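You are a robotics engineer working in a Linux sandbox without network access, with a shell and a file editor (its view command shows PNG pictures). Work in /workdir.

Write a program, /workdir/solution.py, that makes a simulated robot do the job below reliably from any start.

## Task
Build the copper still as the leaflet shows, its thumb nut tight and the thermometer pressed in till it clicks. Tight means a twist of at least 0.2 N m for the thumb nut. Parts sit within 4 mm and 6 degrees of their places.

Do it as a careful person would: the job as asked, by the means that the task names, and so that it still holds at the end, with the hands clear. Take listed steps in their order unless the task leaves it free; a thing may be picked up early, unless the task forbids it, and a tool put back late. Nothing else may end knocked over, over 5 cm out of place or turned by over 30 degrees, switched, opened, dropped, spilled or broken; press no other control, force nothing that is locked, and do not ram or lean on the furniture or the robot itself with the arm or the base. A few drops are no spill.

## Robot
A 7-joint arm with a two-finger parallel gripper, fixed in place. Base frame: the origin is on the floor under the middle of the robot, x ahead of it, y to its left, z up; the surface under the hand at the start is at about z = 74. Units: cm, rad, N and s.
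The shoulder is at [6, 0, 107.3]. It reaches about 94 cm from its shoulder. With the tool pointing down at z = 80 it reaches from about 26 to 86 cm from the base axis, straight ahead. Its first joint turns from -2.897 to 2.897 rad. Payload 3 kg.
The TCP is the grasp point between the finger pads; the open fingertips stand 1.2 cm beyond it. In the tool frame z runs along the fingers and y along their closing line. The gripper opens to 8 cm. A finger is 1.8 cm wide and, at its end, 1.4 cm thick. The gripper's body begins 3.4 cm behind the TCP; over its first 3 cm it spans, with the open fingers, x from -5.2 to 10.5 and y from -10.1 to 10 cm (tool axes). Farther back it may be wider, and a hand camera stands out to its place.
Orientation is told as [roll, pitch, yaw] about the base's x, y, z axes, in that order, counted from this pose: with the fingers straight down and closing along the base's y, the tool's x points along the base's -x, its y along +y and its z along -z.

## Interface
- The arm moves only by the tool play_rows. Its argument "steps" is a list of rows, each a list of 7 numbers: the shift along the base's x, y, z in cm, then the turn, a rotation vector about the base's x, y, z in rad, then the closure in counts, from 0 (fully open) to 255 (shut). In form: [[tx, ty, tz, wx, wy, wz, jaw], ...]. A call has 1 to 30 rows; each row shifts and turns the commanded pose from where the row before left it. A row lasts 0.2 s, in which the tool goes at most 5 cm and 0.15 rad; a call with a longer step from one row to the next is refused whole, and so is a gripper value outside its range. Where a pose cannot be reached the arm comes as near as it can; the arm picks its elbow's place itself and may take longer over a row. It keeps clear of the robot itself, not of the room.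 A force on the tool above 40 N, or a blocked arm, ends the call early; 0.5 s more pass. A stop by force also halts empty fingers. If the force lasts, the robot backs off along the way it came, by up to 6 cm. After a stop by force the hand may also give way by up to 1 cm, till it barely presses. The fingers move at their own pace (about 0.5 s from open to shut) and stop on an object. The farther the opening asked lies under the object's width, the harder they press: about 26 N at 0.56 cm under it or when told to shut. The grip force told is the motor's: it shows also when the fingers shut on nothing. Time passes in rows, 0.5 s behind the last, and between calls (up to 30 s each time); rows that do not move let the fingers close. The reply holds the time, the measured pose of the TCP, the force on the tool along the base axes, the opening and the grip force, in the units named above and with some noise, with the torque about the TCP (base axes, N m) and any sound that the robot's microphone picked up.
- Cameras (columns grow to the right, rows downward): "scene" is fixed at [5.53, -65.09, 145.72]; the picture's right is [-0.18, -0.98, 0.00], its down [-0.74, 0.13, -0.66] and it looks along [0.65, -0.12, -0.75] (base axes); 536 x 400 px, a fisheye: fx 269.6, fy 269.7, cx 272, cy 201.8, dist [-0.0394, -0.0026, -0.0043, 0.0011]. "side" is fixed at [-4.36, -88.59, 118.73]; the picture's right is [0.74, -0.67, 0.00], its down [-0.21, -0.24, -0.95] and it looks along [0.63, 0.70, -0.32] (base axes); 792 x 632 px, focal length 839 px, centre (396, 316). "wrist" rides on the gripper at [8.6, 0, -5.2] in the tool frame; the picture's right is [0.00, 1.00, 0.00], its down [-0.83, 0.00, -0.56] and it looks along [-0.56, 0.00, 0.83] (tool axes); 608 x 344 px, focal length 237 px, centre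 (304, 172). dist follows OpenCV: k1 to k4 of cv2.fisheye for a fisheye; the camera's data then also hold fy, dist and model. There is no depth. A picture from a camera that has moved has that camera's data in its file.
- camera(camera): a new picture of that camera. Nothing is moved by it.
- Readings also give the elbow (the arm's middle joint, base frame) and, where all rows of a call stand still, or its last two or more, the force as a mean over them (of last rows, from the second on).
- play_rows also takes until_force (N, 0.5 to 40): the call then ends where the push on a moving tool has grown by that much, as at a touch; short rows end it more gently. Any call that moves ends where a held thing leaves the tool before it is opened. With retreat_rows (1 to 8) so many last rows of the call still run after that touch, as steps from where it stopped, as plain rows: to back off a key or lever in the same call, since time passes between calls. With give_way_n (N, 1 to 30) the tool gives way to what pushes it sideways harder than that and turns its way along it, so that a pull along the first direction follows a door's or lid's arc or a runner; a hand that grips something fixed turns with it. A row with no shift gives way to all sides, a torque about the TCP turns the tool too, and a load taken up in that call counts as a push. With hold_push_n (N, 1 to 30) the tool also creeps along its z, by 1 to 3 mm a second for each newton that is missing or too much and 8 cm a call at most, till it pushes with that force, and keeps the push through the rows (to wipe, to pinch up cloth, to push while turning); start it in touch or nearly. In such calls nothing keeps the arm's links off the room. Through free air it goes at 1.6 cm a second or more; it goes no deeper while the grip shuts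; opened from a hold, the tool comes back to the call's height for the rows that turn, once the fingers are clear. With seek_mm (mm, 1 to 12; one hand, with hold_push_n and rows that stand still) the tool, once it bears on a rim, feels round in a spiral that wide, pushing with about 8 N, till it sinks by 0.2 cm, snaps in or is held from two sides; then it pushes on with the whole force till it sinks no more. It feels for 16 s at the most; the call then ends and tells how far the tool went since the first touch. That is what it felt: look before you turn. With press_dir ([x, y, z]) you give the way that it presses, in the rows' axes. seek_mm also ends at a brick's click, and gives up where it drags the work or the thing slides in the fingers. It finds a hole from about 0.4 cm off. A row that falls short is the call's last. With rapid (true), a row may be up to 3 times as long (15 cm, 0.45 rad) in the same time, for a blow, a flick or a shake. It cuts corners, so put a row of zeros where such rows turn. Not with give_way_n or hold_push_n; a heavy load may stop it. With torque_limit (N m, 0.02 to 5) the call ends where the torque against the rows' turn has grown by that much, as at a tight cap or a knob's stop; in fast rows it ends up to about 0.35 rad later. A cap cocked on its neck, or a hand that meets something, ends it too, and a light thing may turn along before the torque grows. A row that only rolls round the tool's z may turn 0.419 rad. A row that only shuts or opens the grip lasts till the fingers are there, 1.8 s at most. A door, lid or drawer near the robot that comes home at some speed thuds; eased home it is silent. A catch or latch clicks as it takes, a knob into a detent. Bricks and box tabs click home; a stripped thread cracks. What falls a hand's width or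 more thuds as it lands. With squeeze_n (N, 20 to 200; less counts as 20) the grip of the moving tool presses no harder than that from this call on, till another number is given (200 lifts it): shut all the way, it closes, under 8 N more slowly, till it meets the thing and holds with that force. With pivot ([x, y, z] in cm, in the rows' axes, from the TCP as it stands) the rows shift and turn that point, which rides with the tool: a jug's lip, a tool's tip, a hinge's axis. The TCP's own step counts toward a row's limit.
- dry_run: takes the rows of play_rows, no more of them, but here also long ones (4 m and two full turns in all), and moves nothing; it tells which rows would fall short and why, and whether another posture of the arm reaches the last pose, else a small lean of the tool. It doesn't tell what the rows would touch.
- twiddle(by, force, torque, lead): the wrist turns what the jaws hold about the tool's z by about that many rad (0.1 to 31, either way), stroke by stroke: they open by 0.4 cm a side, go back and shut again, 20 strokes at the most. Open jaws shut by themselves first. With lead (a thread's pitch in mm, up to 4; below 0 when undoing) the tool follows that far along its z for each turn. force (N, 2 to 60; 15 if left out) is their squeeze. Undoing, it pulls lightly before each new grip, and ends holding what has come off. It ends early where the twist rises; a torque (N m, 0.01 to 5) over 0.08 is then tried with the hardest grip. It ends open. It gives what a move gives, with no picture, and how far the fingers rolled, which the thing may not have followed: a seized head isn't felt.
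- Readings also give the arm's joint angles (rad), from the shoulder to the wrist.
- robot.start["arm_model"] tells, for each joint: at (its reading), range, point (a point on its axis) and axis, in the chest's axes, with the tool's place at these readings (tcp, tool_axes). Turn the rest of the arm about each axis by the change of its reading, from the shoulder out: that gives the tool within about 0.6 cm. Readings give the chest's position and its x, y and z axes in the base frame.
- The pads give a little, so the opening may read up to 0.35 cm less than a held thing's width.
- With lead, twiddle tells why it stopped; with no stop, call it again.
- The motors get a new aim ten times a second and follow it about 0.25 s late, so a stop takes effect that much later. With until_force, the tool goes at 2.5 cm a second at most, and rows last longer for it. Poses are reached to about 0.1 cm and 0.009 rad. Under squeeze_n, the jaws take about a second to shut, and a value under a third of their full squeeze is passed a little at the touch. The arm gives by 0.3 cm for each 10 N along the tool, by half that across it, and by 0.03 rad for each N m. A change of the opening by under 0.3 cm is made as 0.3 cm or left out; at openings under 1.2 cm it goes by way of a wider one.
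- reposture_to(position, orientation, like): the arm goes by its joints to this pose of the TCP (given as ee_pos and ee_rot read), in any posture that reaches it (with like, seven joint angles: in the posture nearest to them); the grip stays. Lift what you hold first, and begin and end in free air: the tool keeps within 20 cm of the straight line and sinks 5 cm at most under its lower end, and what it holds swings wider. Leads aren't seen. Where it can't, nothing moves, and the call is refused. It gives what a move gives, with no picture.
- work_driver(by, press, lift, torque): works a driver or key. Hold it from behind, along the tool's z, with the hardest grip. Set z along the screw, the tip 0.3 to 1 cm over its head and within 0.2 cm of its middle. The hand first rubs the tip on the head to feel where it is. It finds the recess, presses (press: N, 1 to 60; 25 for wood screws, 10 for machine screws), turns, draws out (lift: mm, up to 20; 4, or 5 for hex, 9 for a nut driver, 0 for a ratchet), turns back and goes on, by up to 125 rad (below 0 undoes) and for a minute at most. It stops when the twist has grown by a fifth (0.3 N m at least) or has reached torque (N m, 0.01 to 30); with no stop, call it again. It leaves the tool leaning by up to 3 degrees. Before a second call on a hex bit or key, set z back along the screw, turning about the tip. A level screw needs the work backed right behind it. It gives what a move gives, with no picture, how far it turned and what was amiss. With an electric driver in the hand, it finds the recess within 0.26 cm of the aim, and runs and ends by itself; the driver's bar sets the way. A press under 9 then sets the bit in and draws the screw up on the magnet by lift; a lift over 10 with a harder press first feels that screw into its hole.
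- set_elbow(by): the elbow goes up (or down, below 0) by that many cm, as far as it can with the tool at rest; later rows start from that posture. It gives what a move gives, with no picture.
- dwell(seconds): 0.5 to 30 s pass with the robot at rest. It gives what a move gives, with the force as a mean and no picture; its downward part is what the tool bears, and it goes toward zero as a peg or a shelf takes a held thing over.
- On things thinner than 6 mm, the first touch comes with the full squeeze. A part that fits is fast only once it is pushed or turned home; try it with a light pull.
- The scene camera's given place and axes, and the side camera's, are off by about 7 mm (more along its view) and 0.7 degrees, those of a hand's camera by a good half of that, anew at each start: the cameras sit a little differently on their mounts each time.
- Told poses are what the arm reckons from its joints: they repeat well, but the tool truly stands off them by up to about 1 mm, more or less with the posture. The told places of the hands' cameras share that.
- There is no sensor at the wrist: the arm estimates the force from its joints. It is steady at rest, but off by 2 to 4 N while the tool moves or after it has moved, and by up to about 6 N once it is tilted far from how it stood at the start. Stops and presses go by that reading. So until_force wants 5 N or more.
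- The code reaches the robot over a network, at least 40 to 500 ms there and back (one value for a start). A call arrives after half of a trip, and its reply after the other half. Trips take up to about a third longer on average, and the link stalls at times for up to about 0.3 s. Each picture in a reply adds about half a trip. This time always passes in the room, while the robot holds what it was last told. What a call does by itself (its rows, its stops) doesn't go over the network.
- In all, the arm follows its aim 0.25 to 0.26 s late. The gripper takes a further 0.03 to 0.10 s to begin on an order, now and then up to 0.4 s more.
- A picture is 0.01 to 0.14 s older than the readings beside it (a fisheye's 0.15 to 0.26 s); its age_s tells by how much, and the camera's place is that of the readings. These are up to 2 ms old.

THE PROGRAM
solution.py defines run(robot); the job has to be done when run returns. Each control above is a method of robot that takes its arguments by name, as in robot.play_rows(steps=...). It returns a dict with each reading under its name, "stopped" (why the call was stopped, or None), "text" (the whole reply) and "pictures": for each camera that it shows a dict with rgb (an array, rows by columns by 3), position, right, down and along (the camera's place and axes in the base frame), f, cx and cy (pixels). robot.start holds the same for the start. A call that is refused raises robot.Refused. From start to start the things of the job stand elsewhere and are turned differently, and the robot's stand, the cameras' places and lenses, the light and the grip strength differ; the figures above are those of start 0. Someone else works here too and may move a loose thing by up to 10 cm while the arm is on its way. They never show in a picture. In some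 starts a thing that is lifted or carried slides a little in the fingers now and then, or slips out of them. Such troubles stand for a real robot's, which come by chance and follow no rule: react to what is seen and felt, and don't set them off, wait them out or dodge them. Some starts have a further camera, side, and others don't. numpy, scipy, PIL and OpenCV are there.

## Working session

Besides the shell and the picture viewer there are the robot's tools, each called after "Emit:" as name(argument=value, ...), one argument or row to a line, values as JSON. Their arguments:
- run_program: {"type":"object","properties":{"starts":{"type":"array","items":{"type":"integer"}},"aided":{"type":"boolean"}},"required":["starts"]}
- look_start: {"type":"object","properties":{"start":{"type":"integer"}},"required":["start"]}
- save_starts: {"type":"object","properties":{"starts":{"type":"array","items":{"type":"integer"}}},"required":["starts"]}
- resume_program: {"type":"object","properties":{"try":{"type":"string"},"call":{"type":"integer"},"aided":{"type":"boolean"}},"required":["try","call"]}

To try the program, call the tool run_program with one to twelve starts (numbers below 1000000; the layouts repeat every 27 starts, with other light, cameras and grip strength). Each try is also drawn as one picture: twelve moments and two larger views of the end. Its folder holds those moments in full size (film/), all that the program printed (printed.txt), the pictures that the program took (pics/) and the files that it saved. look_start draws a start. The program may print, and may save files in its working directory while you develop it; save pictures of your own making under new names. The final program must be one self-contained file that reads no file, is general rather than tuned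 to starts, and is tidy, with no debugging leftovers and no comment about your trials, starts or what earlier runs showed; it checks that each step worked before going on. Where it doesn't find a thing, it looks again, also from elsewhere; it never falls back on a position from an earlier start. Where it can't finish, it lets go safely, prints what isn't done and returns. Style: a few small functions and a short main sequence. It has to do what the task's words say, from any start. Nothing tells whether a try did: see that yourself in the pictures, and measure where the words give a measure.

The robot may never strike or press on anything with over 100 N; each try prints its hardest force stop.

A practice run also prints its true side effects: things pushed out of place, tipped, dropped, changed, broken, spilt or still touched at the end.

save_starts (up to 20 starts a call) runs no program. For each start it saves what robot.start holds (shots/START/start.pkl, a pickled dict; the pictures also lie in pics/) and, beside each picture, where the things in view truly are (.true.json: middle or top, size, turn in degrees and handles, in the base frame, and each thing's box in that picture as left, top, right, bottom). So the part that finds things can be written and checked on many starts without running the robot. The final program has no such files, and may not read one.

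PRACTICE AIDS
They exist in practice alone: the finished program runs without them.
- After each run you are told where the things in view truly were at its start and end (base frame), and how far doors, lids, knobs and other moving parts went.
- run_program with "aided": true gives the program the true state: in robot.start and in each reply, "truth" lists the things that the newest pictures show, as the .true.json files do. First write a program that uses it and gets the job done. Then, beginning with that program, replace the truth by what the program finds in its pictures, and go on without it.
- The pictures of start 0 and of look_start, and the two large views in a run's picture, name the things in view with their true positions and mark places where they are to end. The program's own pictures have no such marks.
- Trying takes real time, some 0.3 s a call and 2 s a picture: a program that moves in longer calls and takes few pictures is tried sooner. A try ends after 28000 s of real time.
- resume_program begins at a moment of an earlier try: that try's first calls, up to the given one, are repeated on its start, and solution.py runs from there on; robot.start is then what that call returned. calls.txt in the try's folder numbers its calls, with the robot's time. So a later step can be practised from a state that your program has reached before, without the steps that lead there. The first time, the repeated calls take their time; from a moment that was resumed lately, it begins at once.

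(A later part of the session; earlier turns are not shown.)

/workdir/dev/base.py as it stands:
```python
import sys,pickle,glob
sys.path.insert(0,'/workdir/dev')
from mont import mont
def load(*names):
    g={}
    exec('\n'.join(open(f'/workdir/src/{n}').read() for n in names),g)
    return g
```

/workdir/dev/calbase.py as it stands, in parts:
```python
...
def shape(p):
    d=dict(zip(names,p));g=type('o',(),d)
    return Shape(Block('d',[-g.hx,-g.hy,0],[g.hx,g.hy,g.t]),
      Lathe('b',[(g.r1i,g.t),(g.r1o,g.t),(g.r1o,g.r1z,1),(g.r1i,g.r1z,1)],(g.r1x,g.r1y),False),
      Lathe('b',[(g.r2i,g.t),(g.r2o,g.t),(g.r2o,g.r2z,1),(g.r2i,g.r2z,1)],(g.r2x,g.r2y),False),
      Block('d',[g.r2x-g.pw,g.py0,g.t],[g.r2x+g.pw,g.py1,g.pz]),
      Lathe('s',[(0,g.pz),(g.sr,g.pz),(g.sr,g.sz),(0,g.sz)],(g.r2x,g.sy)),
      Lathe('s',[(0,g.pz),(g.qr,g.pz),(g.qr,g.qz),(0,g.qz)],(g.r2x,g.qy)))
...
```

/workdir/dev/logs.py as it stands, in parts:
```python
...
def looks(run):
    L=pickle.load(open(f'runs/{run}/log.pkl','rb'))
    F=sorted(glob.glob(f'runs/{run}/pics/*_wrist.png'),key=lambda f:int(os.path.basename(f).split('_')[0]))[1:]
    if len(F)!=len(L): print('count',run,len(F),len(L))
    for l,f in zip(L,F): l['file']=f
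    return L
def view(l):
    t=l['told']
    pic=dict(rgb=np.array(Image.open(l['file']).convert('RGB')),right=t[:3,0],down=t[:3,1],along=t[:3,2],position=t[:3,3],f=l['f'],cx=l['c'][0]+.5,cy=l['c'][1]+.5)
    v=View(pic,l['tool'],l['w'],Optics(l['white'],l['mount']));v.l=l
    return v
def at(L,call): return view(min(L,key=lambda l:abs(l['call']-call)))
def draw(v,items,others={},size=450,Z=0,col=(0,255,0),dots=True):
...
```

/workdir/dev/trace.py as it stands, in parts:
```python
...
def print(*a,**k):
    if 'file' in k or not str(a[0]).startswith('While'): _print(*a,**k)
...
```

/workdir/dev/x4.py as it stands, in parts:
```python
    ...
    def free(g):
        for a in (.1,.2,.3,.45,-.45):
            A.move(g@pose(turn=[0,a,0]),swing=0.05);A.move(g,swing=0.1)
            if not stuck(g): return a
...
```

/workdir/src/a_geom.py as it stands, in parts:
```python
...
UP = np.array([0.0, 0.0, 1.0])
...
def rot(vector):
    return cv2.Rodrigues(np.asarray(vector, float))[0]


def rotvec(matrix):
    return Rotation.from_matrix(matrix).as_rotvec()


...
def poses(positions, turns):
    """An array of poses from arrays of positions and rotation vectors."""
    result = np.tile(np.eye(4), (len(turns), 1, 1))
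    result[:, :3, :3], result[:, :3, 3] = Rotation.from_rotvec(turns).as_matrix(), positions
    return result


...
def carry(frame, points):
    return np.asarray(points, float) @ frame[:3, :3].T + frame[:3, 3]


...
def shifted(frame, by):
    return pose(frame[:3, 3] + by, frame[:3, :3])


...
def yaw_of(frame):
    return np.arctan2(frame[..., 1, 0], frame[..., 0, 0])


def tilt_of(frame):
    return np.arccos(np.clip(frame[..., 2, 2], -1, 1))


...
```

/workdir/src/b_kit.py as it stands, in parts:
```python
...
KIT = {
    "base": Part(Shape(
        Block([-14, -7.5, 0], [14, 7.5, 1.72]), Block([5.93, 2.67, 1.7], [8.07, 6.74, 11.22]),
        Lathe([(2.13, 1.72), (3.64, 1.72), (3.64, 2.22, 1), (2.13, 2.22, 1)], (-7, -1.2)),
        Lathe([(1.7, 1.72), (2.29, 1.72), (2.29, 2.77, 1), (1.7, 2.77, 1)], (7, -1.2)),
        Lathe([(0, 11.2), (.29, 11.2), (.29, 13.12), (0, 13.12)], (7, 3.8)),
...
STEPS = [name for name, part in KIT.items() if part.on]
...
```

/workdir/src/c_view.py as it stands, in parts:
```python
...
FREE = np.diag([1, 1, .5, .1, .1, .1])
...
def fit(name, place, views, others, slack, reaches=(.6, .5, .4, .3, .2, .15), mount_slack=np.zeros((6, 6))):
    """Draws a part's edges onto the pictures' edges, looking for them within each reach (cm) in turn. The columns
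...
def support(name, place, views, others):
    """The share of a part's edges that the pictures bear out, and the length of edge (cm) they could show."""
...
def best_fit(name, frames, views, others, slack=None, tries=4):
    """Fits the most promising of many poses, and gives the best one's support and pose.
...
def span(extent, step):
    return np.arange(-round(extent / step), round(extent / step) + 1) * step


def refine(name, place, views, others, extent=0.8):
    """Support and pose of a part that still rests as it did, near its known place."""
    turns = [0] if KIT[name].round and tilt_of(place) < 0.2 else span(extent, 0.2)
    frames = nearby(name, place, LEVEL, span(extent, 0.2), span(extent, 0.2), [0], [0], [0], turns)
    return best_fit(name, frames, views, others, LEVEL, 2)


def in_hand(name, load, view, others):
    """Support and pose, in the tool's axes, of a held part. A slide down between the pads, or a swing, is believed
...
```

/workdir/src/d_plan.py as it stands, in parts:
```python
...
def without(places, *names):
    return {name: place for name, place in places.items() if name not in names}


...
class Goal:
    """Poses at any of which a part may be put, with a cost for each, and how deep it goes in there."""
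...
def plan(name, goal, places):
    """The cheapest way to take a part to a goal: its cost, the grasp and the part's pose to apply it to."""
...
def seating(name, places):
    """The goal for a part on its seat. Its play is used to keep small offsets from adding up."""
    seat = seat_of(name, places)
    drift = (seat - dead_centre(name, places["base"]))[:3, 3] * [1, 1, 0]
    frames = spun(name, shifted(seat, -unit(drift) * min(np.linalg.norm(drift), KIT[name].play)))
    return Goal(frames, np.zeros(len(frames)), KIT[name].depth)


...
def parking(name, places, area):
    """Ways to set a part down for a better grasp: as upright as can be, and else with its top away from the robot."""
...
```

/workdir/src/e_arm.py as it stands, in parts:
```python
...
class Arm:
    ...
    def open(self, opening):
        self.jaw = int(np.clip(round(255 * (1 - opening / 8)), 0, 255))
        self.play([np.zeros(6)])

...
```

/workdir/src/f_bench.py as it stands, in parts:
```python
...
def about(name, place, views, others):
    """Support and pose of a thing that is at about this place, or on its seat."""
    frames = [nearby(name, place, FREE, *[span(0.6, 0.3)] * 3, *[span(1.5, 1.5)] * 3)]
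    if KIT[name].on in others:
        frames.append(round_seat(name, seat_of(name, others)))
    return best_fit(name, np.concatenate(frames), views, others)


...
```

```bash
cd /workdir && cat src/g_job.py
```

```text
# ------------------------------------------------------------------ handling

def line_up(bench, name, goal):
    """Brings the open hand before a part and makes sure of the part's pose; gives the grasp and the tool's pose."""
    for looks in range(4):
        _, grasp, start = plan(name, goal, bench.places)
        if grasp is None:
            raise Trouble(f"the {name} cannot be reached")
        before = start @ grasp.tool @ pose(-6 * UP)
        there = looks == 3 or looks and apart(before, bench.arm.tool) < 1.5
        bench.arm.open(grasp.opening)
        bench.travel(before)
        if there:
            return grasp, start @ grasp.tool
        view = bench.look()
        strength, place = refine(name, bench.places[name], [view], without(bench.places, name))
        if strength < 0.45:
            bench.lose(name)
        else:
            bench.places[name] = place
        doubted = set(bench.lost) - {name}
        bench.review([view])
        if set(bench.lost) - doubted:
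            raise Trouble("not everything is where it was")


def take(bench, name, goal):
    """Grasps a part and lifts it."""
    arm = bench.arm
    grasp, tool = line_up(bench, name, goal)
    arm.move(tool, 0.5, until_force=9)
    if apart(tool, arm.tool) > 0.5:
        bench.lose(name)
        raise Trouble(f"the hand met something on its way to the {name}")
    arm.settle(tool)
    arm.open(0)
    bench.lose(name)
    if abs(arm.width - grasp.width) > 0.45:
        raise Trouble(f"the grip on the {name} is {arm.width} cm wide")
    held = shifted(inverse(grasp.tool), carry(inverse(arm.tool), tool[:3, 3]) * [1, 0, 1])
    seen = fit(name, arm.tool @ held, [bench.look()], bench.places, np.diag([.3, .3, .3, 0, 0, 0]), (.4, .3, .2, .15))
    bench.load = Load(name, held, arm.width, inverse(seen) @ arm.tool @ held)
    del bench.lost[name]
    if not arm.rise(3):
        raise Trouble(arm.reply["stopped"])


def has_slid(bench):
    """Looks at the held part and notes how it now sits between the fingers."""
    load, view = bench.load, bench.look()
    if not bench.arm.holding:
        raise Trouble(f"the {load.name} slipped out")
    strength, seen = in_hand(load.name, load.pose @ inverse(load.correction), view, bench.places)
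    narrowed, load.width = load.width - bench.arm.width, bench.arm.width
    if narrowed > 0.6 and strength < 0.4:
        raise Trouble(f"the {load.name} has shifted in the fingers")
    slid = strength > 0.4 and apart(seen @ load.correction, load.pose, 4) > 0.18
    if slid:
        load.pose = seen @ load.correction
    return slid


def hover(bench, goal):
    """Carries the held part to just above a goal; gives the tool's pose for the part to be there."""
    load = bench.load
    for _ in range(4):
        tools = goal.frames @ inverse(load.pose)
        nearness = [0.05 * min(apart(tool, bench.arm.tool), 20) for tool in tools]
        cost = burden(tools, load.width + 0.9, bench.places, goal.costs + nearness)
        if np.isinf(cost).all():
            raise Trouble(f"the {load.name} cannot be put there as it is held")
        bench.travel(shifted(tools[cost.argmin()], (goal.depth + 2) * UP))
        if not has_slid(bench):
            break
    return goal.frames[cost.argmin()] @ inverse(load.pose)


def set_in(bench, goal):
    """Lowers the held part till it bears. Where it stops too high, it feels round for the way in."""
    arm, name = bench.arm, bench.load.name
    for _ in range(2):
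        tool = hover(bench, goal)
        arm.settle(shifted(tool, (goal.depth + 0.7) * UP))
        arm.heard = ""
        arm.move(shifted(tool, -0.6 * UP), 0.15, until_force=12 if name == "thermometer" and goal.depth else 6)
        for _ in range(2):
            if goal.depth and arm.holding and arm.tool[2, 3] - tool[2, 3] > KIT[name].proud:
                arm.play([np.zeros(6)] * 3, hold_push_n=8, seek_mm=4, press_dir=[0, 0, -1])
        if not arm.holding:
            raise Trouble(f"the {name} slipped out")
        if not goal.depth or arm.tool[2, 3] - tool[2, 3] < max(KIT[name].proud, 0.75):
            return
        arm.rise(tool[2, 3] + goal.depth + 2 - arm.tool[2, 3])
    raise Trouble(f"the {name} does not go in")


def clings(bench, load, view):
    """Whether the picture shows a part that was let go hanging on a finger, rather than at its place."""
    name, others, slack = load.name, without(bench.places, load.name), FREE / 3
    shifts = [pose([0, side * (view.opening - load.width) / 2, 0]) for side in (1, -1)]
    guesses = [bench.places[name], *(view.tool @ shift @ load.pose for shift in shifts)]
    stays, *hangs = (support(name, fit(name, guess, [view], others, slack), [view], others)[0] for guess in guesses)
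    return max(hangs) > max(0.55, stays + 0.1)


def let_go(bench):
    """Opens the hand, backs off, and looks at how the part stands. One that clings to a pad is rocked loose."""
    arm, load, tool = bench.arm, bench.load, bench.arm.tool
    others = dict(bench.places)
    bench.places[load.name], bench.load = tool @ load.pose, None
    for rock in (0, 0.45, -0.45, 0.3, -0.3):
        rocked = tool @ pose(turn=(0, rock, 0))
        arm.open(load.width + 1)
        if rock and gaps(rocked[None], arm.width, others).min() > 0.2:
            arm.move(rocked, swing=0.05, until_force=8)
            arm.move(tool, swing=0.05)
        arm.move(tool @ pose(-3 * UP), 0.75)
        view = bench.look()
        if not clings(bench, load, view):
            break
        arm.open(0)
        arm.move(tool, 0.2, until_force=6)
    arm.move(tool @ pose(-8 * UP), 1.5)
    inspect(bench, load.name, [view])


def inspect(bench, name, views=()):
    views = [*views, *close_views(bench, name, bench.places[name], 2)]
    strength, place = about(name, bench.places[name], views, without(bench.places, name))
    if strength > 0.45:
        bench.record(name, place)
    else:
        bench.lose(name)
    bench.review(views)


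def press(arm):
    """Pushes down in small steps until a click is heard; whether it was."""
    for _ in range(30):
        if "snap" in arm.heard or arm.reply["contact_force"][2] > 34 or not arm.play([[0, 0, -0.1, 0, 0, 0]]):
            break
    return "snap" in arm.heard


def transfer(bench, name, goal):
    take(bench, name, goal)
    set_in(bench, goal)
    if name == "thermometer" and goal.depth and press(bench.arm):
        bench.secured.add(name)
    let_go(bench)


def press_thermometer(bench):
    """Presses the thermometer home with the shut fingertips."""
    arm = bench.arm
    tools = spun("thermometer", bench.places["thermometer"]) @ pose(4.2 * UP) @ DOWN
    tool = tools[burden(tools, 0, without(bench.places, "thermometer")).argmin()]
    arm.open(0)
    bench.travel(shifted(tool, 3 * UP))
    arm.heard = ""
    arm.move(shifted(tool, -0.5 * UP), 0.15, until_force=6)
    press(arm)
    height = arm.tool[2, 3] - tool[2, 3]
    arm.rise(8)
    arm.open(4)
    if "snap" in arm.heard or height < 0.2:
        bench.secured.add("thermometer")
    inspect(bench, "thermometer")


def wrist_arc(tool, places):
    """Where to begin a clockwise stroke about this upright tool pose, and how far it can go."""
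    turns = np.arange(-3.1, 3.2, 0.1)
    tools = from_polar([[*polar(tool)[:3], 0.785 - turn, 0, 0] for turn in turns])
    cost = burden(tools, 4.2, places)
    for steps in range(22, 3, -1):
        worst = np.lib.stride_tricks.sliding_window_view(cost, steps + 1).max(1)
        if worst.min() < 5 + (22 - steps):
            return tools[worst.argmin()], 0.1 * steps
    raise Trouble("there is no room to turn the nut")


def tighten_nut(bench):
    """Runs the nut down its stud, stroke by stroke, until the twist is reached."""
    arm, seat = bench.arm, seat_of("nut", bench.places)
    start, arc = wrist_arc(seat @ pose(1.7 * UP) @ DOWN, without(bench.places, "nut"))
    arm.open(4)
    bench.travel(shifted(start, 5 * UP))
    if not arm.move(shifted(start, 0.55 * UP), 0.5, until_force=9):
        raise Trouble("the hand met something on its way to the nut")
    for _ in range(int(90 / arc)):
        arm.move(shifted(start, max(arm.tool[2, 3] - start[2, 3], -0.1) * UP), swing=0.14)
        reply = arm.note(arm.robot.twiddle(by=arc, force=60, torque=NUT_TWIST, lead=1.0))
        arm.jaw = round(255 * (1 - 4 / 8))
        if reply["stopped"]:
            break
    arm.open(4)
    arm.rise(8)
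    inspect(bench, "nut")
    if "torque asked" not in str(reply["stopped"]):
        raise Trouble("the nut did not come tight")
    bench.secured.add("nut")
    inspect(bench, "bracket")


def put_aside(bench):
    """Sets the held part down on a free spot; if the fingers would meet the table, from just above it."""
    load = bench.load
    spots = parking(load.name, {**bench.places, load.name: bench.arm.tool @ load.pose}, bench.area)
    frames = np.concatenate([spots.frames, pose(1.5 * UP) @ spots.frames])
    bench.arm.rise(2)
    set_in(bench, Goal(frames, np.r_[spots.costs, spots.costs + 60], spots.depth))
    let_go(bench)


def recover(bench):
    """After trouble: sets down what is still held, gets the hand clear, and looks for what was in the way."""
    arm, spot = bench.arm, bench.arm.tool[:3, 3]
    for _ in range(2):
        if bench.load and arm.holding:
            with suppress(Trouble):
                put_aside(bench)
    if bench.load:
        if arm.holding:
            arm.move(shifted(arm.tool, (TABLE - arm.tool[2, 3]) * UP), 0.4, until_force=6)
        bench.lose(bench.load.name, arm.tool @ bench.load.pose)
        bench.load = None
    arm.open(np.clip(arm.width + 1, 3, 8))
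    if arm.tool[2, 3] < TABLE + 32:
        arm.move(arm.tool @ pose(-4 * UP), 1.5)
        arm.rise(4)
    if not bench.lost:
        with suppress(Trouble):
            bench.look_round(spot)


# ------------------------------------------------------------------ the job

SECURING = {"nut": tighten_nut, "thermometer": press_thermometer}


def undone(bench):
    return [name for name in STEPS
            if not seated(name, bench.places) or name in SECURING and name not in bench.secured]


def advance(bench, name):
    """Does the next thing that is needed for a step of the leaflet."""
    if seated(name, bench.places):
        return SECURING[name](bench)
    mover, goal = next_move(name, bench.places, bench.area)
    if mover is None:
        raise Trouble(f"the {name} cannot be reached")
    transfer(bench, mover, goal)


def build(bench):
    tries = Counter()
    while undone(bench):
        missing = [name for name in bench.lost if tries["find", name] < 3 or name == undone(bench)[0]]
        task = ("find", missing[0]) if missing else ("fit", undone(bench)[0])
        tries[task] += 1
        if tries[task] > 10:
            return
        try:
            (locate if missing else advance)(bench, task[1])
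        except Trouble as trouble:
            print(f"While trying to {task[0]} the {task[1]}: {str(trouble).split(';')[0]}")
            recover(bench)


def run(robot):
    bench = Bench(robot)
    try:
        take_stock(bench)
        build(bench)
        bench.straighten()
    except Trouble as trouble:
        print("Giving up:", trouble)
    left = undone(bench)
    print("Not done: " + ", ".join(left) if left else "The still is built.")
```

```bash
cd /workdir && cat dev/trace.py dev/ev.py dev/logs.py dev/ed.py | cut -c1-170; grep -n "neck" runs/024_start114/trace.txt | cut -c1-200 | head -30
```

```text
# ---------------- development tracing
import pickle as _pickle, time as _time, traceback as _tb
np.set_printoptions(precision=2,suppress=True,linewidth=220)
_LOG=[];_TR={};_B=[None];_CALLS=[0];_F=open('trace.txt','w')
def say(*a): print('%4d %4.0fs %3.0fc'%(_CALLS[0],_B[0].arm.reply['clock'],_time.process_time()),*a,file=_F,flush=True)
class _Spy:
    def __init__(s,robot): s._r=robot; s.start=robot.start; s.Refused=robot.Refused
    def __getattr__(s,name):
        f=getattr(s._r,name)
        def call(**kw):
            if SABOTAGE: kw=SABOTAGE(s,name,kw)
            r=f(**kw); _CALLS[0]+=1
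            if name=='camera':
                _TR.clear();_TR.update({NAMES.get(t['name'],t['name']):t for t in r.get('truth') or []})
            elif 'seek_mm' in kw: say('SEEK',_B[0].load.name,np.array(r['ee_pos'])-_H[0][:3,3],str(r['stopped'])[17:70],r.get('heard') or '')
            elif (r.get('stopped') and 'until_force' not in kw) or r.get('heard'): say('  [',name,str(r.get('stopped'))[:70],r.get('heard'),r['ee_pos'],']')
            return r
        return call
SABOTAGE=None
def _err(n,F):
    t=_TR.get(n)
    if t is None or F is None: return ''
    return 'err %s tilt %.0f/%s'%(carry(F,KIT[n].shape.middle)-t['centre'],np.degrees(tilt_of(F)),t['tilt'])+('' if KIT[n].round else ' yaw %.0f/%s'%(np.degrees(yaw_of(F)
def _wrap(name,after,owner=None):
    f=getattr(owner,name) if owner else globals()[name]
    def g(*a,**k):
        r=f(*a,**k); after(r,*a,**k); return r
    if owner: setattr(owner,name,g)
    else: globals()[name]=g
def _look(v,b):
    import sys
    fr=sys._getframe(2);names=[]
    while fr and len(names)<5: names.append(fr.f_code.co_name);fr=fr.f_back
    _LOG.append(dict(call=_CALLS[0],by=[n for n in names if n not in('g','look_from')][:2],told=v.told,tool=v.tool,w=v.opening,f=v.focal,c=v.centre,truth=dict(_TR),places
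def _init(r,b,robot): _B[0]=b
_wrap('__init__',_init,Bench);_wrap('look',_look,Bench)
_wrap('find_base',lambda r,b:say('base',r[:3,3],_err('base',r)))
_wrap('calibrate',lambda r,b,v:say('cal',b.optics.mount*[1,1,1,100,100,100],_err('base',b.places['base'])))
_wrap('search',lambda r,n,*a:say('search',n,'%.2f'%r[0],r[1] is not None and r[1][:3,3],r[1] is not None and '%.0f'%np.degrees(tilt_of(r[1])),_CALLS[0]>46 and _err(n,r[1]
_wrap('about',lambda r,n,p,v,o:say('about',n,'%.2f'%r[0],len(v),r[1] is not None and r[1][:3,3],_err(n,r[1]),KIT[n].on in o and r[1] is not None and 'seat %s'%(r[1][:3,3]
_wrap('clings',lambda r,b,l,v:r and say('CLINGS',l.name))
_wrap('refine',lambda r,n,p,*a:say('refine',n,'%.2f'%r[0],r[1] is not None and r[1][:3,3]-p[:3,3],_err(n,r[1])))
_wrap('in_hand',lambda r,n,l,v,o:say('hand',n,'%.2f'%r[0],r[1][:3,3]-l[:3,3],'%.1f'%np.degrees(np.linalg.norm(rotvec(r[1][:3,:3]@l[:3,:3].T))),_err(n,v.tool@r[1]),'w',v.o
def _load(r,l,*a): say('held',l.name,'corr',l.correction[:3,3],_err(l.name,_B[0].arm.tool@l.pose),'w',l.width)
_wrap('__init__',_load,Load)
_wrap('has_slid',lambda r,b:say('  slid',r,_err(b.load.name,b.arm.tool@b.load.pose)))
_wrap('next_move',lambda r,n,*a:say('MOVE',n,'->',r[0],r[1] and ('seat' if r[1].costs.max()==0 else 'park')))
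_wrap('line_up',lambda r,b,n,g:say('grasp',n,r[0].tool[:3,3],'lean %.0f'%np.degrees(np.arccos(-r[0].tool[2,2])),polar(r[1]),'dq',np.array(b.arm.reply['joint angles'])-Pos
_wrap('lose',lambda r,b,n,near=None:__import__('sys')._getframe(2).f_code.co_name!='take' and say('LOSE',n,__import__('sys')._getframe(2).f_code.co_name),Bench)
_rv=Bench.review
def _review(b,views):
    a=set(b.lost);_rv(b,views)
    for n in set(b.lost)-a: say('DOUBT',n,_err(n,b.places[n]))
Bench.review=_review
_wrap('recover',lambda r,b:say('recovered'))
_wrap('straighten',lambda r,b:say('straighten'),Bench)
_wrap('wrist_arc',lambda r,*a:say('arc',polar(r[0])[3],r[1]))
_wrap('press',lambda r,arm:say('press',r,arm.reply['contact_force'],arm.tool[2,3]))
_H=[None]
_wrap('hover',lambda r,*a:_H.__setitem__(0,r))
def _mv(r,arm,goal,stride=3.5,**k):
    if stride==0.15 and _H[0] is not None: say('  down',not r,arm.tool[:3,3]-_H[0][:3,3],arm.reply['contact_force'])
_wrap('move',_mv,Arm)
_tinit=Trouble.__init__
def _ti(s,*a): _tinit(s,*a); say('TROUBLE',*[str(x)[:110] for x in a])
Trouble.__init__=_ti
_run=run
_print=print
def print(*a,**k):
    if 'file' in k or not str(a[0]).startswith('While'): _print(*a,**k)
def run(robot):
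    try: _run(_Spy(robot))
    except Exception: say(_tb.format_exc()); print(_tb.format_exc()[-600:])
    finally:
        _pickle.dump(_LOG,open('log.pkl','wb'));say('END',undone(_B[0]))
import sys,re,glob
import numpy as np
def events(run,width=150):
    L=open(f'/workdir/runs/{run}/trace.txt').read().splitlines();out=[];downs=0;cur=''
    for l in L:
        w=l.split()
        if len(w)<4: continue
        k=w[3];t=' '.join(w[3:]).replace('play_rows stopped in row','row').replace('stopped in row','row').replace('the force on the tool passed its limit at','FORCE')
        keep=k in('TROUBLE','DOUBT','LOSE','CLINGS','Traceback','SAB','SEEK') or 'slid True' in t or 'FORCE' in t and k=='['
        if k=='MOVE': downs=0;cur=w[6];keep='park' in t or 'None' in t
        if k=='down':
            downs+=1
            if downs==2: keep=True;t='RETRY %s '%cur+prev
            prev=t
        if k=='press': keep='False' in t
        if k=='about' and float(w[5])<0.6: keep=True
        if k=='END': keep=True
        if keep: out.append('%s %s %s'%(w[0],w[2] if k=='END' else '',re.sub(r'\(the .*?(None|$)','',t)[:width]))
    return out
if __name__=='__main__':
    for pat in sys.argv[1:]:
        for r in sorted(glob.glob(f'/workdir/runs/{pat}'),key=lambda r:int(r.split('start')[-1])):
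            r=r.split('/')[-1];print('==',r);print('\n'.join(events(r,125)))
from base import *
import time,os
globals().update(load('a_geom.py','b_kit.py','c_view.py','d_plan.py','e_arm.py','f_bench.py','g_job.py','../dev/truth.py'))
from PIL import Image
np.set_printoptions(precision=2,suppress=True,linewidth=200)
def looks(run):
    L=pickle.load(open(f'runs/{run}/log.pkl','rb'))
    F=sorted(glob.glob(f'runs/{run}/pics/*_wrist.png'),key=lambda f:int(os.path.basename(f).split('_')[0]))[1:]
    if len(F)!=len(L): print('count',run,len(F),len(L))
    for l,f in zip(L,F): l['file']=f
    return L
def view(l):
    t=l['told']
    pic=dict(rgb=np.array(Image.open(l['file']).convert('RGB')),right=t[:3,0],down=t[:3,1],along=t[:3,2],position=t[:3,3],f=l['f'],cx=l['c'][0]+.5,cy=l['c'][1]+.5)
    v=View(pic,l['tool'],l['w'],Optics(l['white'],l['mount']));v.l=l
    return v
def at(L,call): return view(min(L,key=lambda l:abs(l['call']-call)))
def draw(v,items,others={},size=450,Z=0,col=(0,255,0),dots=True):
    px=np.vstack([v.outline(v.edges(n,F,without(others,n)),F)[1] for n,F in items.items()])
    if len(px)==0: return np.zeros((10,10,3),np.uint8)
    c=(px.min(0)+px.max(0))/2
    Z=Z or size/((px.max(0)-px.min(0)).max()+40)
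    M=np.array([[-Z,0,size/2+Z*c[0]],[0,-Z,size/2+Z*c[1]]])
    g=(255*(np.clip(v.image,0,255)/255.)**0.8).astype(np.uint8)
    im=cv2.warpAffine(np.ascontiguousarray(g[:,:,::-1]),M,(size,size),flags=cv2.INTER_CUBIC)
    if dots:
        for p in px@M[:,:2].T+M[:,2]: cv2.circle(im,(int(p[0]*16),int(p[1]*16)),20,col,-1,cv2.LINE_AA,4)
    return im
def sub(fn,a,b):
    fn='/workdir/'+fn;s=open(fn).read(); assert s.count(a)==1,(fn,a,s.count(a)); open(fn,'w').write(s.replace(a,b))
def fun(fn,name,new):
    """replace a top-level function"""
    import re
    fn='/workdir/'+fn;s=open(fn).read();i=s.index('def '+name+'(');m=re.search(r'\n\n\n',s[i:]);j=i+m.start() if m else len(s)-1
    open(fn,'w').write(s[:i]+new.strip('\n')+s[j:])
18:  65   99s  26c refine neck 0.65 [-0.11 -0.11  0.  ] err [ 0.2  -0.24 -0.4 ] tilt 0/3 yaw -139/-144.0
19:  65   99s  27c refine neck 0.52 [-0.29 -0.03  0.  ] err [ 0.03 -0.17 -0.4 ] tilt 0/3 yaw 39/-144.0
20:  65   99s  27c search neck 0.65 [ 74.   -34.94  74.  ] 0 err [ 0.2  -0.24 -0.4 ] tilt 0/3 yaw -139/-144.0
148: 693 1281s  87c MOVE neck -> neck seat
150: 702 1298s  87c refine neck 0.77 [-0.33  0.43  0.  ] err [-0.13  0.18 -0.4 ] tilt 0/3 yaw -144/-144.0
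151: 706 1303s  88c grasp neck [0.  0.  4.4] lean 0 [-0.47 75.97 78.4   1.1   0.    0.  ] dq [ 0.01  0.   -0.01 -0.    0.01  0.   -0.01]
152: 713 1311s  88c held neck corr [-0.03  0.01 -0.16] err [-0.53  0.59 -0.7 ] tilt 0/26 yaw -145/-145.0 w 1.09
153: 720 1322s  89c hand neck 0.56 [0. 0. 0.] 0.0 err [-1.69 -0.13 -1.18] tilt 1/70 yaw -90/-90.0 w 1.06
157: 736 1351s  90c about neck 0.20 3 [55.09 -9.42 97.89] err [-5.91  0.17 24.29] tilt 0/71 yaw -89/-163.0 seat [-0.11  0.28 -0.51]
158: 736 1351s  90c LOSE neck inspect
159: 747 1381s  92c refine neck 0.15 [-0.88  0.94  0.  ] err [  9.59 -29.8    2.05] tilt 0/71 yaw -89/-163.0
160: 747 1381s  96c refine neck 0.75 [-0.02  0.    0.  ] err [-22.85  16.09   0.44] tilt 178/71 yaw -36/-163.0
161: 747 1381s  96c refine neck 0.71 [-0.76  0.47  0.  ] err [-23.59  16.56   0.44] tilt 178/71 yaw 146/-163.0
162: 747 1381s  96c search neck 0.75 [38.23  6.49 79.44] 178 err [-22.85  16.09   0.44] tilt 178/71 yaw -36/-163.0
163: 756 1404s  97c refine neck 0.11 [-0.84 -0.24  0.  ] err [  9.63 -30.98   2.05] tilt 0/71 yaw -84/-163.0
164: 756 1404s  97c search neck 0.00 False False 
165: 756 1404s  97c about neck 0.00 3 False  False
167: 776 1436s  98c refine neck 0.22 [-0.24  0.19  0.  ] err [ 10.24 -30.55   2.05] tilt 0/71 yaw -91/-163.0
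168: 776 1436s 102c refine neck 0.37 [ 0.5  -0.45  0.  ] err [  8.88 -28.82   1.2 ] tilt 180/71 yaw 93/-163.0
169: 776 1436s 103c refine neck 0.35 [ 0.67 -0.05  0.  ] err [  9.05 -28.42   1.2 ] tilt 180/71 yaw -90/-163.0
170: 776 1436s 103c search neck 0.37 [ 69.88 -38.42  80.2 ] 180 err [  8.88 -28.82   1.2 ] tilt 180/71 yaw 93/-163.0
171: 785 1456s 103c refine neck 0.23 [-0.03 -0.27  0.  ] err [ 10.45 -31.02   2.05] tilt 0/71 yaw -89/-163.0
172: 785 1456s 103c search neck 0.00 False False 
173: 785 1456s 104c about neck 0.00 3 False  False
175: 806 1492s 105c refine neck 0.24 [0.04 0.16 0.  ] err [ 10.52 -30.59   2.05] tilt 0/71 yaw -90/-163.0
176: 806 1492s 111c refine neck 0.45 [-0.11  1.12  0.  ] err [  7.29 -28.26   1.  ] tilt 30/71 yaw 85/-163.0
177: 806 1492s 111c refine neck 0.35 [-0.71  1.18  0.  ] err [  6.66 -28.33   1.  ] tilt 30/71 yaw -103/-163.0
178: 806 1492s 111c search neck 0.45 [ 69.63 -37.96  74.97] 30 err [  7.29 -28.26   1.  ] tilt 30/71 yaw 85/-163.0
179: 815 1514s 112c refine neck 0.23 [-0.29 -0.22  0.  ] err [ 10.19 -30.97   2.05] tilt 0/71 yaw -90/-163.0
180: 815 1514s 112c search neck 0.00 False False 
```

```bash
cd /workdir && export OMP_NUM_THREADS=1 OPENBLAS_NUM_THREADS=1 && cat dev/truth.py | cut -c1-200; sed -n '/^def _look/,/^def _init/p' dev/trace.py | cut -c150-420
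cat > dev/t_free.py <<'E'
from logs import *
import sys
R=[]
for run in sorted(glob.glob('runs/024_*'))+sorted(glob.glob('runs/022_*')):
    run=run.split('/')[-1]
    L=looks(run)
    T=[l.split() for l in open(f'runs/{run}/trace.txt')]
    names={int(w[0]):w[4] for w in T if len(w)>5 and w[3]=='refine'}
    for l in L:
        if l['by'][0]!='line_up' or l['call'] not in names: continue
        n=names[l['call']]
        if n not in l['places'] or n not in l['truth']: continue
        v=view(l);o=without(l['places'],n);t=l['truth'][n]
        s,p=refine(n,l['places'][n],[v],o)
        if p is None: continue
        q=fit(n,p,[v],o,FREE);s2=support(n,q,[v],o)[0]
        e=lambda F:carry(F,KIT[n].shape.middle)-t['centre']
        R.append((run,l['call'],n,s,s2,e(p),e(q),np.degrees(tilt_of(p)),np.degrees(tilt_of(q)),t['tilt']))
pickle.dump(R,open('/tmp/free.pkl','wb'))
for n in STEPS:
    r=[x for x in R if x[2]==n]
    print(n,len(r),'s',np.percentile([x[3] for x in r],[0,10,50]),'gain',np.percentile([x[4]-x[3] for x in r],[50,90,100]),'eL',np.percentile([np.linalg.norm(x[5]) for x in r],[50,100]),'eF',np.percentile([np.linalg.norm(x[6]) for x in r],[50,100]))
for x in R:
    if x[4]-x[3]>0.06 or x[3]<0.6: print(x[0],x[1],x[2],'%.2f %.2f'%x[3:5],x[5],x[6],'%.0f %.0f %s'%x[7:])
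E
PYTHONPATH=dev timeout 560 python dev/t_free.py
```

```text
NAMES={'still base':'base','parts board':'board','spirit burner':'burner','stove ring':'stove','boiler pot':'pot','seal ring':'seal','herb column':'column','lavender basket':'basket','onion head':'hea
def tpose(t):
    return pose([*t['centre'][:2],t['foot_top_z'][0]],[0,0,np.radians(t['yaw'])])
def tplaces(T):
    P={NAMES[t['name']]:tpose(t) for t in T if t['name'] in NAMES}
    if 'base' in P: P['leaflet']=P['base']@pose([-42.5,27,0.3],[np.radians(60),0,0])
    return P




ruth=dict(_TR),places=dict(b.places),load=b.load and (b.load.name,b.load.pose),mount=b.optics.mount,white=b.optics.white))
Traceback (most recent call last):
  File "/workdir/dev/t_free.py", line 1, in <module>
    from logs import *
  File "/workdir/dev/logs.py", line 1, in <module>
    from base import *
  File "/workdir/dev/base.py", line 3, in <module>
    from mont import mont
  File "/workdir/dev/mont.py", line 1, in <module>
    import sys,cv2,numpy as np
ModuleNotFoundError: No module named 'cv2'
```

```bash
cd /workdir && export OMP_NUM_THREADS=1 OPENBLAS_NUM_THREADS=1 && echo $PYTHONPATH && timeout 570 python dev/t_free.py
```

```text
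burner 29 s [0.8  0.81 0.86] gain [0.   0.02 0.02] eL [0.19 0.41] eF [0.34 0.7 ]
stove 26 s [0.58 0.84 0.87] gain [0.   0.01 0.24] eL [0.09 0.31] eF [0.11 0.21]
pot 23 s [0.88 0.91 0.93] gain [-0.    0.01  0.01] eL [0.1  0.22] eF [0.09 0.22]
seal 23 s [0.86 0.86 0.89] gain [0.   0.01 0.02] eL [0.1  0.18] eF [0.1  0.17]
column 25 s [0.2  0.91 0.94] gain [-0.    0.01  0.02] eL [0.11 9.3 ] eF [0.11 9.33]
basket 28 s [0.64 0.78 0.85] gain [0.01 0.03 0.14] eL [0.1  0.29] eF [0.14 0.22]
head 23 s [0.81 0.82 0.86] gain [-0.    0.02  0.05] eL [0.08 0.22] eF [0.11 0.28]
bottle 23 s [0.74 0.8  0.88] gain [0.01 0.04 0.06] eL [0.12 0.2 ] eF [0.14 0.3 ]
bracket 32 s [0.93 0.94 0.96] gain [0.   0.02 0.05] eL [0.08 0.23] eF [0.1  0.23]
nut 23 s [0.81 0.9  0.91] gain [-0.    0.01  0.01] eL [0.06 0.18] eF [0.2  0.35]
jacket 24 s [0.9  0.92 0.94] gain [-0.01  0.02  0.03] eL [0.09 0.21] eF [0.09 0.17]
coil 23 s [0.85 0.86 0.88] gain [0.   0.02 0.04] eL [0.1  0.21] eF [0.09 0.21]
neck 43 s [0.63 0.77 0.84] gain [0.01 0.05 0.18] eL [0.09 0.66] eF [0.16 0.6 ]
thermometer 23 s [0.67 0.83 0.88] gain [0.   0.03 0.11] eL [0.08 0.24] eF [0.16 0.29]
024_start117 140 stove 0.58 0.83 [-0.23 -0.18  0.09] [-0.01 -0.07  0.04] 5 1 0
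024_start132 208 column 0.20 0.20 [ 9.11 -1.84  0.  ] [ 9.15 -1.85  0.01] 0 0 0
024_start132 725 neck 0.72 0.79 [-0.06  0.06  0.03] [-0.08  0.04  0.06] 95 94 93
022_start11 657 neck 0.63 0.81 [0.06 0.12 0.12] [0.07 0.01 0.28] 9 2 0
022_start17 798 neck 0.78 0.85 [0.19 0.05 0.  ] [0.19 0.05 0.03] 0 1 0
022_start17 842 thermometer 0.67 0.78 [0.02 0.07 0.13] [ 0.03  0.08 -0.11] 51 52 51
022_start22 917 neck 0.67 0.73 [-0.38  0.54 -0.05] [-0.31  0.42 -0.3 ] 94 94 93
022_start23 367 basket 0.64 0.78 [-0.25  0.01  0.13] [-0.11  0.02  0.11] 8 4 0
```

```bash
cd /workdir && export OMP_NUM_THREADS=1 OPENBLAS_NUM_THREADS=1 && cat > /tmp/t.py <<'E'
import sys;sys.path.insert(0,'/workdir/dev')
from logs import *
R=pickle.load(open('/tmp/free.pkl','rb'))
for x in R:
    if x[2]=='neck' and x[9]<20: print(x[0],x[1],'%.2f %.2f'%x[3:5],x[5],x[6],'%.0f %.0f %s'%x[7:])
L=looks('024_start114');v=at(L,702);l=v.l;n='neck';o=without(l['places'],n);t=l['truth'][n];print(t)
e=lambda F:carry(F,KIT[n].shape.middle)-t['centre']
s,p=refine(n,l['places'][n],[v],o)
ims=[draw(v,{n:p},o,600)]
for k in range(3):
    p=fit(n,p,[v],o,FREE);print(support(n,p,[v],o),e(p),np.degrees(rotvec(rot(-yaw_of(p)*UP)@p[:3,:3])))
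s,p=about(n,l['places'][n],[v],o);print(s,e(p),np.degrees(rotvec(rot(-yaw_of(p)*UP)@p[:3,:3])))
ims.append(draw(v,{n:p},o,600))
cv2.imwrite('/tmp/a.png',np.hstack(ims))
E
python /tmp/t.py
```

```text
024_start108 645 0.82 0.84 [0.08 0.05 0.  ] [0.02 0.01 0.12] 0 0 0
024_start114 702 0.77 0.82 [-0.13  0.18 -0.4 ] [-0.12  0.18 -0.17] 0 2 3
024_start116 724 0.90 0.89 [ 0.05 -0.05  0.  ] [ 0.05 -0.07  0.03] 0 1 0
024_start117 702 0.90 0.89 [ 0.07 -0.09  0.  ] [ 0.08 -0.09  0.05] 0 1 0
024_start122 610 0.89 0.89 [-0.04  0.03  0.  ] [-0.08  0.17  0.17] 0 1 0
024_start123 624 0.91 0.90 [-0.02  0.    0.  ] [-0.02 -0.01  0.07] 0 1 0
024_start124 616 0.92 0.93 [ 0.08 -0.01  0.  ] [0.05 0.01 0.21] 0 0 0
024_start127 613 0.92 0.92 [ 0.09 -0.02  0.  ] [0.1  0.02 0.2 ] 0 0 0
024_start128 602 0.86 0.88 [ 0.05 -0.09  0.  ] [ 0.04 -0.07  0.15] 0 1 0
024_start132 637 0.90 0.93 [-0.05 -0.04  0.  ] [-0.09 -0.02  0.15] 0 1 0
024_start133 626 0.86 0.91 [0.05 0.05 0.  ] [-0.03  0.03  0.35] 0 1 0
022_start1 932 0.88 0.87 [0.13 0.14 0.  ] [0.01 0.16 0.15] 0 1 0
022_start10 608 0.87 0.88 [-0.02 -0.03  0.  ] [-0.01 -0.04  0.07] 0 1 0
022_start11 614 0.88 0.87 [ 0.02 -0.08  0.  ] [-0.04 -0.13  0.02] 0 1 0
022_start11 657 0.63 0.81 [0.06 0.12 0.12] [0.07 0.01 0.28] 9 2 0
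022_start17 791 0.77 0.80 [0.13 0.03 0.  ] [0.24 0.05 0.03] 0 2 0
022_start17 798 0.78 0.85 [0.19 0.05 0.  ] [0.19 0.05 0.03] 0 1 0
022_start2 664 0.88 0.87 [ 0.03 -0.05  0.  ] [ 0.02 -0.16 -0.06] 0 1 0
022_start21 602 0.92 0.91 [0.03 0.03 0.  ] [0.04 0.06 0.16] 0 0 0
022_start22 622 0.90 0.88 [-0.05  0.13  0.  ] [-0.06  0.2   0.2 ] 0 3 0
022_start22 629 0.81 0.81 [-0.11  0.15  0.  ] [-0.09  0.06  0.09] 0 1 0
022_start22 636 0.91 0.90 [-0.07  0.09  0.  ] [-0.06  0.16  0.17] 0 2 0
022_start22 719 0.78 0.77 [-0.32  0.25 -0.05] [-0.2   0.28  0.38] 12 12 5
022_start23 867 0.85 0.85 [-0.06 -0.2   0.35] [-0.08 -0.12  0.34] 10 10 13
022_start23 1004 0.88 0.90 [-0.11 -0.15  0.11] [-0.1  -0.05  0.1 ] 0 1 0
022_start3 705 0.92 0.94 [ 0.1  -0.07  0.  ] [ 0.1  -0.07  0.06] 0 1 0
022_start4 604 0.91 0.91 [0.03 0.03 0.  ] [0.03 0.04 0.04] 0 0 0
022_start5 699 0.83 0.85 [-0.    0.05  0.  ] [-0.07  0.05  0.09] 0 0 0
022_start5 827 0.93 0.92 [-0.06 -0.06  0.02] [-0.06 -0.02  0.2 ] 0 0 0
{'name': 'swan neck', 'centre': [73.8, -34.7, 77.1], 'size': [16.1, 2.1, 5.4], 'yaw': -144.0, 'tilt': 3, 'foot_top_z': [74.0, 80.3]}
(np.float64(0.8180838905228348), 48.5) [-0.12  0.18 -0.17] [-0.63 -2.14 -0.01]
(np.float64(0.7982508946364909), 48.25) [-0.12  0.17 -0.08] [-0.77 -2.93 -0.02]
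(np.float64(0.791422807911452), 48.0) [-0.13  0.16 -0.04] [-0.79 -3.23 -0.02]
0.6638469871049048 [-0.16  0.31 -0.78] [-0.6   3.71  0.02]
```

View /tmp/a.png

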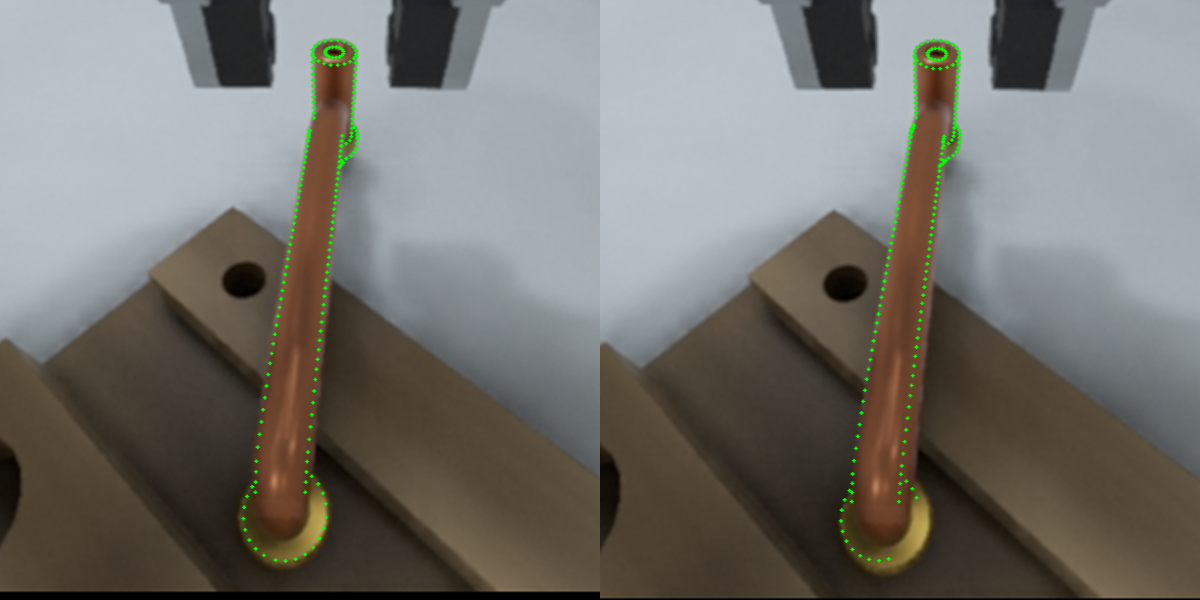

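```bash
cd /workdir && export OMP_NUM_THREADS=1 OPENBLAS_NUM_THREADS=1 && grep -h -c "down True" runs/02[24]_*/trace.txt | paste -sd+ | bc; grep -B6 "down False" runs/02[24]_*/trace.txt | grep -E "down False|held" | cut -c1-150 | head -24
cat > /tmp/t.py <<'E'
import sys;sys.path.insert(0,'/workdir/dev')
from logs import *
for run in sorted(glob.glob('runs/024_*'))+sorted(glob.glob('runs/022_*')):
    run=run.split('/')[-1]
    for l in looks(run):
        if l['by'][0]!='has_slid' or l['load'][0]!='neck' or 'neck' not in l['truth']: continue
        v=view(l);n='neck';o=l['places'];t=l['truth'][n]
        s,h=in_hand(n,l['load'][1],v,o)
        place=v.tool@l['load'][1]
        ax=place[:3,0];rolls=span(3.1,0.1)
        pivot=carry(place,[0,0,4.4])
        frames=poses(pivot,rolls[:,None]*ax)@shifted(place,-pivot)
        axes=block_diag(place[:3,:3],place[:3,:3])
        s2,p=best_fit(n,frames,[v],o,axes*[.05,.05,.1,.05,0,0])
        if p is None: print(run,l['call'],'%.2f'%s,None);continue
        r=np.degrees(rotvec(place[:3,:3].T@p[:3,:3]))[0]
        print(run[4:],l['call'],'%.2f %.2f'%(s,s2),'%.0f'%r,'%.0f/%s'%(np.degrees(tilt_of(p)),t['tilt']),end=' | ')
E
python /tmp/t.py
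```

```text
runs/024_start114/trace.txt- 713 1311s  88c held neck corr [-0.03  0.01 -0.16] err [-0.53  0.59 -0.7 ] tilt 0/26 yaw -145/-145.0 w 1.09
runs/024_start114/trace.txt: 724 1330s  89c   down False [-0.02  0.11 -0.51] [-0.7, -0.4, -0.2]
start108 663 0.73 0.84 -0 0/1 | start114 720 0.56 0.60 -6 6/70 | start116 743 0.66 0.83 -3 3/0 | start117 765 0.70 0.77 1 93/94 | start117 805 0.73 0.77 1 93/94 | start117 843 0.78 0.73 40 54/94 | start117 885 0.73 0.79 1 93/94 | start117 925 0.57 0.64 102 8/93 | start117 967 0.65 0.70 12 82/93 | start117 1007 0.73 0.77 1 93/94 | start117 1049 0.66 0.78 2 92/93 | start117 1089 0.76 0.77 0 93/94 | start122 629 0.69 0.89 2 2/0 | start123 643 0.74 0.84 -0 0/0 | start124 635 0.78 0.83 -1 1/1 | start127 631 0.77 0.81 -1 2/2 | start128 620 0.72 0.79 0 1/1 | start132 699 0.77 0.84 1 93/94 | start132 744 0.72 0.77 -91 91/2 | start133 644 0.78 0.78 -0 1/1 | start1 950 0.68 0.60 5 5/1 | start10 627 0.78 0.83 0 1/1 | start11 633 0.67 0.84 0 0/1 | start11 675 0.75 0.87 6 5/6 | start17 816 0.69 0.71 0 0/1 | start2 683 0.78 0.86 1 1/1 | start21 620 0.78 0.82 -1 1/1 | start22 655 0.60 0.59 17 17/4 | start22 665 0.50 0.56 17 17/4 | start22 675 0.56 0.61 28 29/4 | start22 685 0.55 0.59 29 29/6 | start22 695 0.58 0.61 18 18/6 | start22 737 0.62 0.75 11 11/11 | start22 747 0.56 0.72 17 18/11 | start22 757 0.55 0.71 17 17/10 | start22 767 0.47 0.64 12 12/11 | start22 777 0.53 0.65 17 17/12 | start22 787 0.56 0.68 17 17/12 | start22 797 0.47 0.61 -161 161/12 | start22 807 0.51 0.70 17 18/12 | start22 817 0.57 0.63 17 17/12 | start22 829 0.62 0.76 17 17/12 | start22 893 0.71 0.77 -6 88/94 | start22 936 0.66 0.55 24 24/2 | start22 946 0.65 0.60 87 87/2 | start22 956 0.57 0.55 -17 17/1 | start22 966 0.62 0.70 132 133/1 | start22 976 0.61 0.71 132 132/1 |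 start22 986 0.66 0.77 12 12/1 | start22 996 0.59 0.74 12 12/1 | start22 1006 0.64 0.74 -7 7/0 | start22 1011 0.62 0.71 105 105/7 | start22 1021 0.68 0.73 127 127/7 | start23 796 0.71 0.45 16 16/6 | start23 802 0.71 0.50 28 29/5 | start23 812 0.62 0.46 28 28/5 | start23 822 0.66 0.38 -69 69/5 | start23 832 0.70 0.47 28 29/5 | start23 842 0.64 0.47 28 28/5 | start23 885 0.77 0.83 -3 3/3 | start23 895 0.82 0.83 2 2/0 | start23 905 0.80 0.84 2 2/1 | start23 915 0.83 0.85 2 2/1 | start23 925 0.78 0.83 2 2/1 | start23 935 0.80 0.85 2 2/0 | start23 945 0.76 0.92 -2 2/4 | start23 955 0.79 0.91 -3 3/3 | start23 965 0.79 0.92 -3 3/3 | start23 1022 0.72 0.84 1 1/2 | start3 723 0.87 0.89 0 0/1 | start4 622 0.81 0.85 1 1/2 | start5 717 0.80 0.83 0 0/2 | start5 845 0.67 0.78 1 1/1 | bash: bc: command not found
```

```bash
cd /workdir && export OMP_NUM_THREADS=1 OPENBLAS_NUM_THREADS=1 && cat > /tmp/t.py <<'E'
import sys;sys.path.insert(0,'/workdir/dev')
from logs import *
L=looks('024_start117')
area=Delaunay([p[:2,3] for p in [l for l in L if l['by'][0]=='line_up'][0]['places'].values()])
for l in [l for l in L if l['by'][0]=='line_up' and l['call']>730][:3]:
    P=l['places'];n='neck'
    print(l['call'],P[n][:3,3],np.degrees(rotvec(rot(-yaw_of(P[n])*UP)@P[n][:3,:3])),np.degrees(yaw_of(P[n])),'base',P['base'][:3,3],np.degrees(yaw_of(P['base'])))
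    g=parking(n,P,area);up=tilt_of(g.frames)<0.1
    for nm,G in (('seat',seating(n,P)),('park',g),('up',Goal(g.frames[up],g.costs[up]))):
        c,gr,_=plan(n,G,P);print('  ',nm,'%.1f'%c,gr and (gr.tool[:3,3],gr.tool[:3,2],'%.1f'%gr.cost))
E
python /tmp/t.py; grep -n "neck" runs/024_start117/trace.txt | cut -c1-170 | sed -n 4,16p
```

```text
747 [ 43.44 -24.57  75.17] [-94.  -0.   0.] 174.61141683119882 base [51.51  4.95 74.  ] -89.99293832716701
   seat inf None
   park 34.8 (array([-0.  , -0.6 ,  4.36]), array([0.  , 1.  , 0.07]), '10.9')
   up inf None
788 [ 35.3  -28.51  75.18] [-94.14   0.13   0.14] -149.4675356740167 base [51.51  4.95 74.  ] -89.99293832716701
   seat inf None
   park 34.8 (array([-0.  , -0.6 ,  4.36]), array([0.  , 1.  , 0.07]), '10.9')
   up inf None
826 [ 35.22 -28.47  75.2 ] [-94.08   0.     0.  ] -149.74402820699075 base [51.51  4.95 74.  ] -89.99293832716701
   seat inf None
   park 34.7 (array([-0.  , -0.6 ,  4.36]), array([0.  , 1.  , 0.07]), '10.9')
   up inf None
21:  45   71s  22c search neck 0.91 [ 43.87 -25.48  74.  ] 0 False
159: 693 1244s  81c MOVE neck -> neck seat
161: 702 1258s  82c refine neck 0.90 [ 0.1  -0.01  0.  ] err [ 0.07 -0.09  0.  ] tilt 0/0 yaw 166/166.0
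162: 706 1262s  82c grasp neck [0.  0.  4.4] lean 0 [-0.59 45.73 78.4   0.35  0.    0.  ] dq [ 0.24  0.01 -0.22 -0.    0.1   0.   -0.07]
163: 713 1270s  82c held neck corr [ 0.01 -0.03 -0.17] err [ 0.07 -0.05 -0.  ] tilt 0/0 yaw 166/166.0 w 1.1
166: 714 1272s  82c LOSE neck recover
168: 727 1293s  83c refine neck 0.19 [-1.08  0.46  0.  ] err [25.19 -2.77  3.35] tilt 0/93 yaw -106/174.0
169: 727 1293s  84c refine neck 0.79 [0.   0.01 0.  ] err [-0.06 -0.09 -0.01] tilt 94/93 yaw 174/174.0
170: 727 1293s  84c refine neck 0.25 [-0.39 -1.72  0.  ] err [-0.41 -1.83 -0.01] tilt 94/93 yaw -7/174.0
171: 727 1293s  84c search neck 0.79 [ 43.4  -24.61  75.17] 94 err [-0.06 -0.09 -0.01] tilt 94/93 yaw 174/174.0
172: 738 1324s  85c refine neck 0.00 False 
173: 738 1324s  85c refine neck 0.80 [-0.  0.  0.] err [-0.02 -0.05 -0.01] tilt 94/93 yaw 175/174.0
174: 738 1324s  86c refine neck 0.22 [ 0.07 -1.67  0.  ] err [ 0.07 -1.73 -0.01] tilt 94/93 yaw -6/174.0
```

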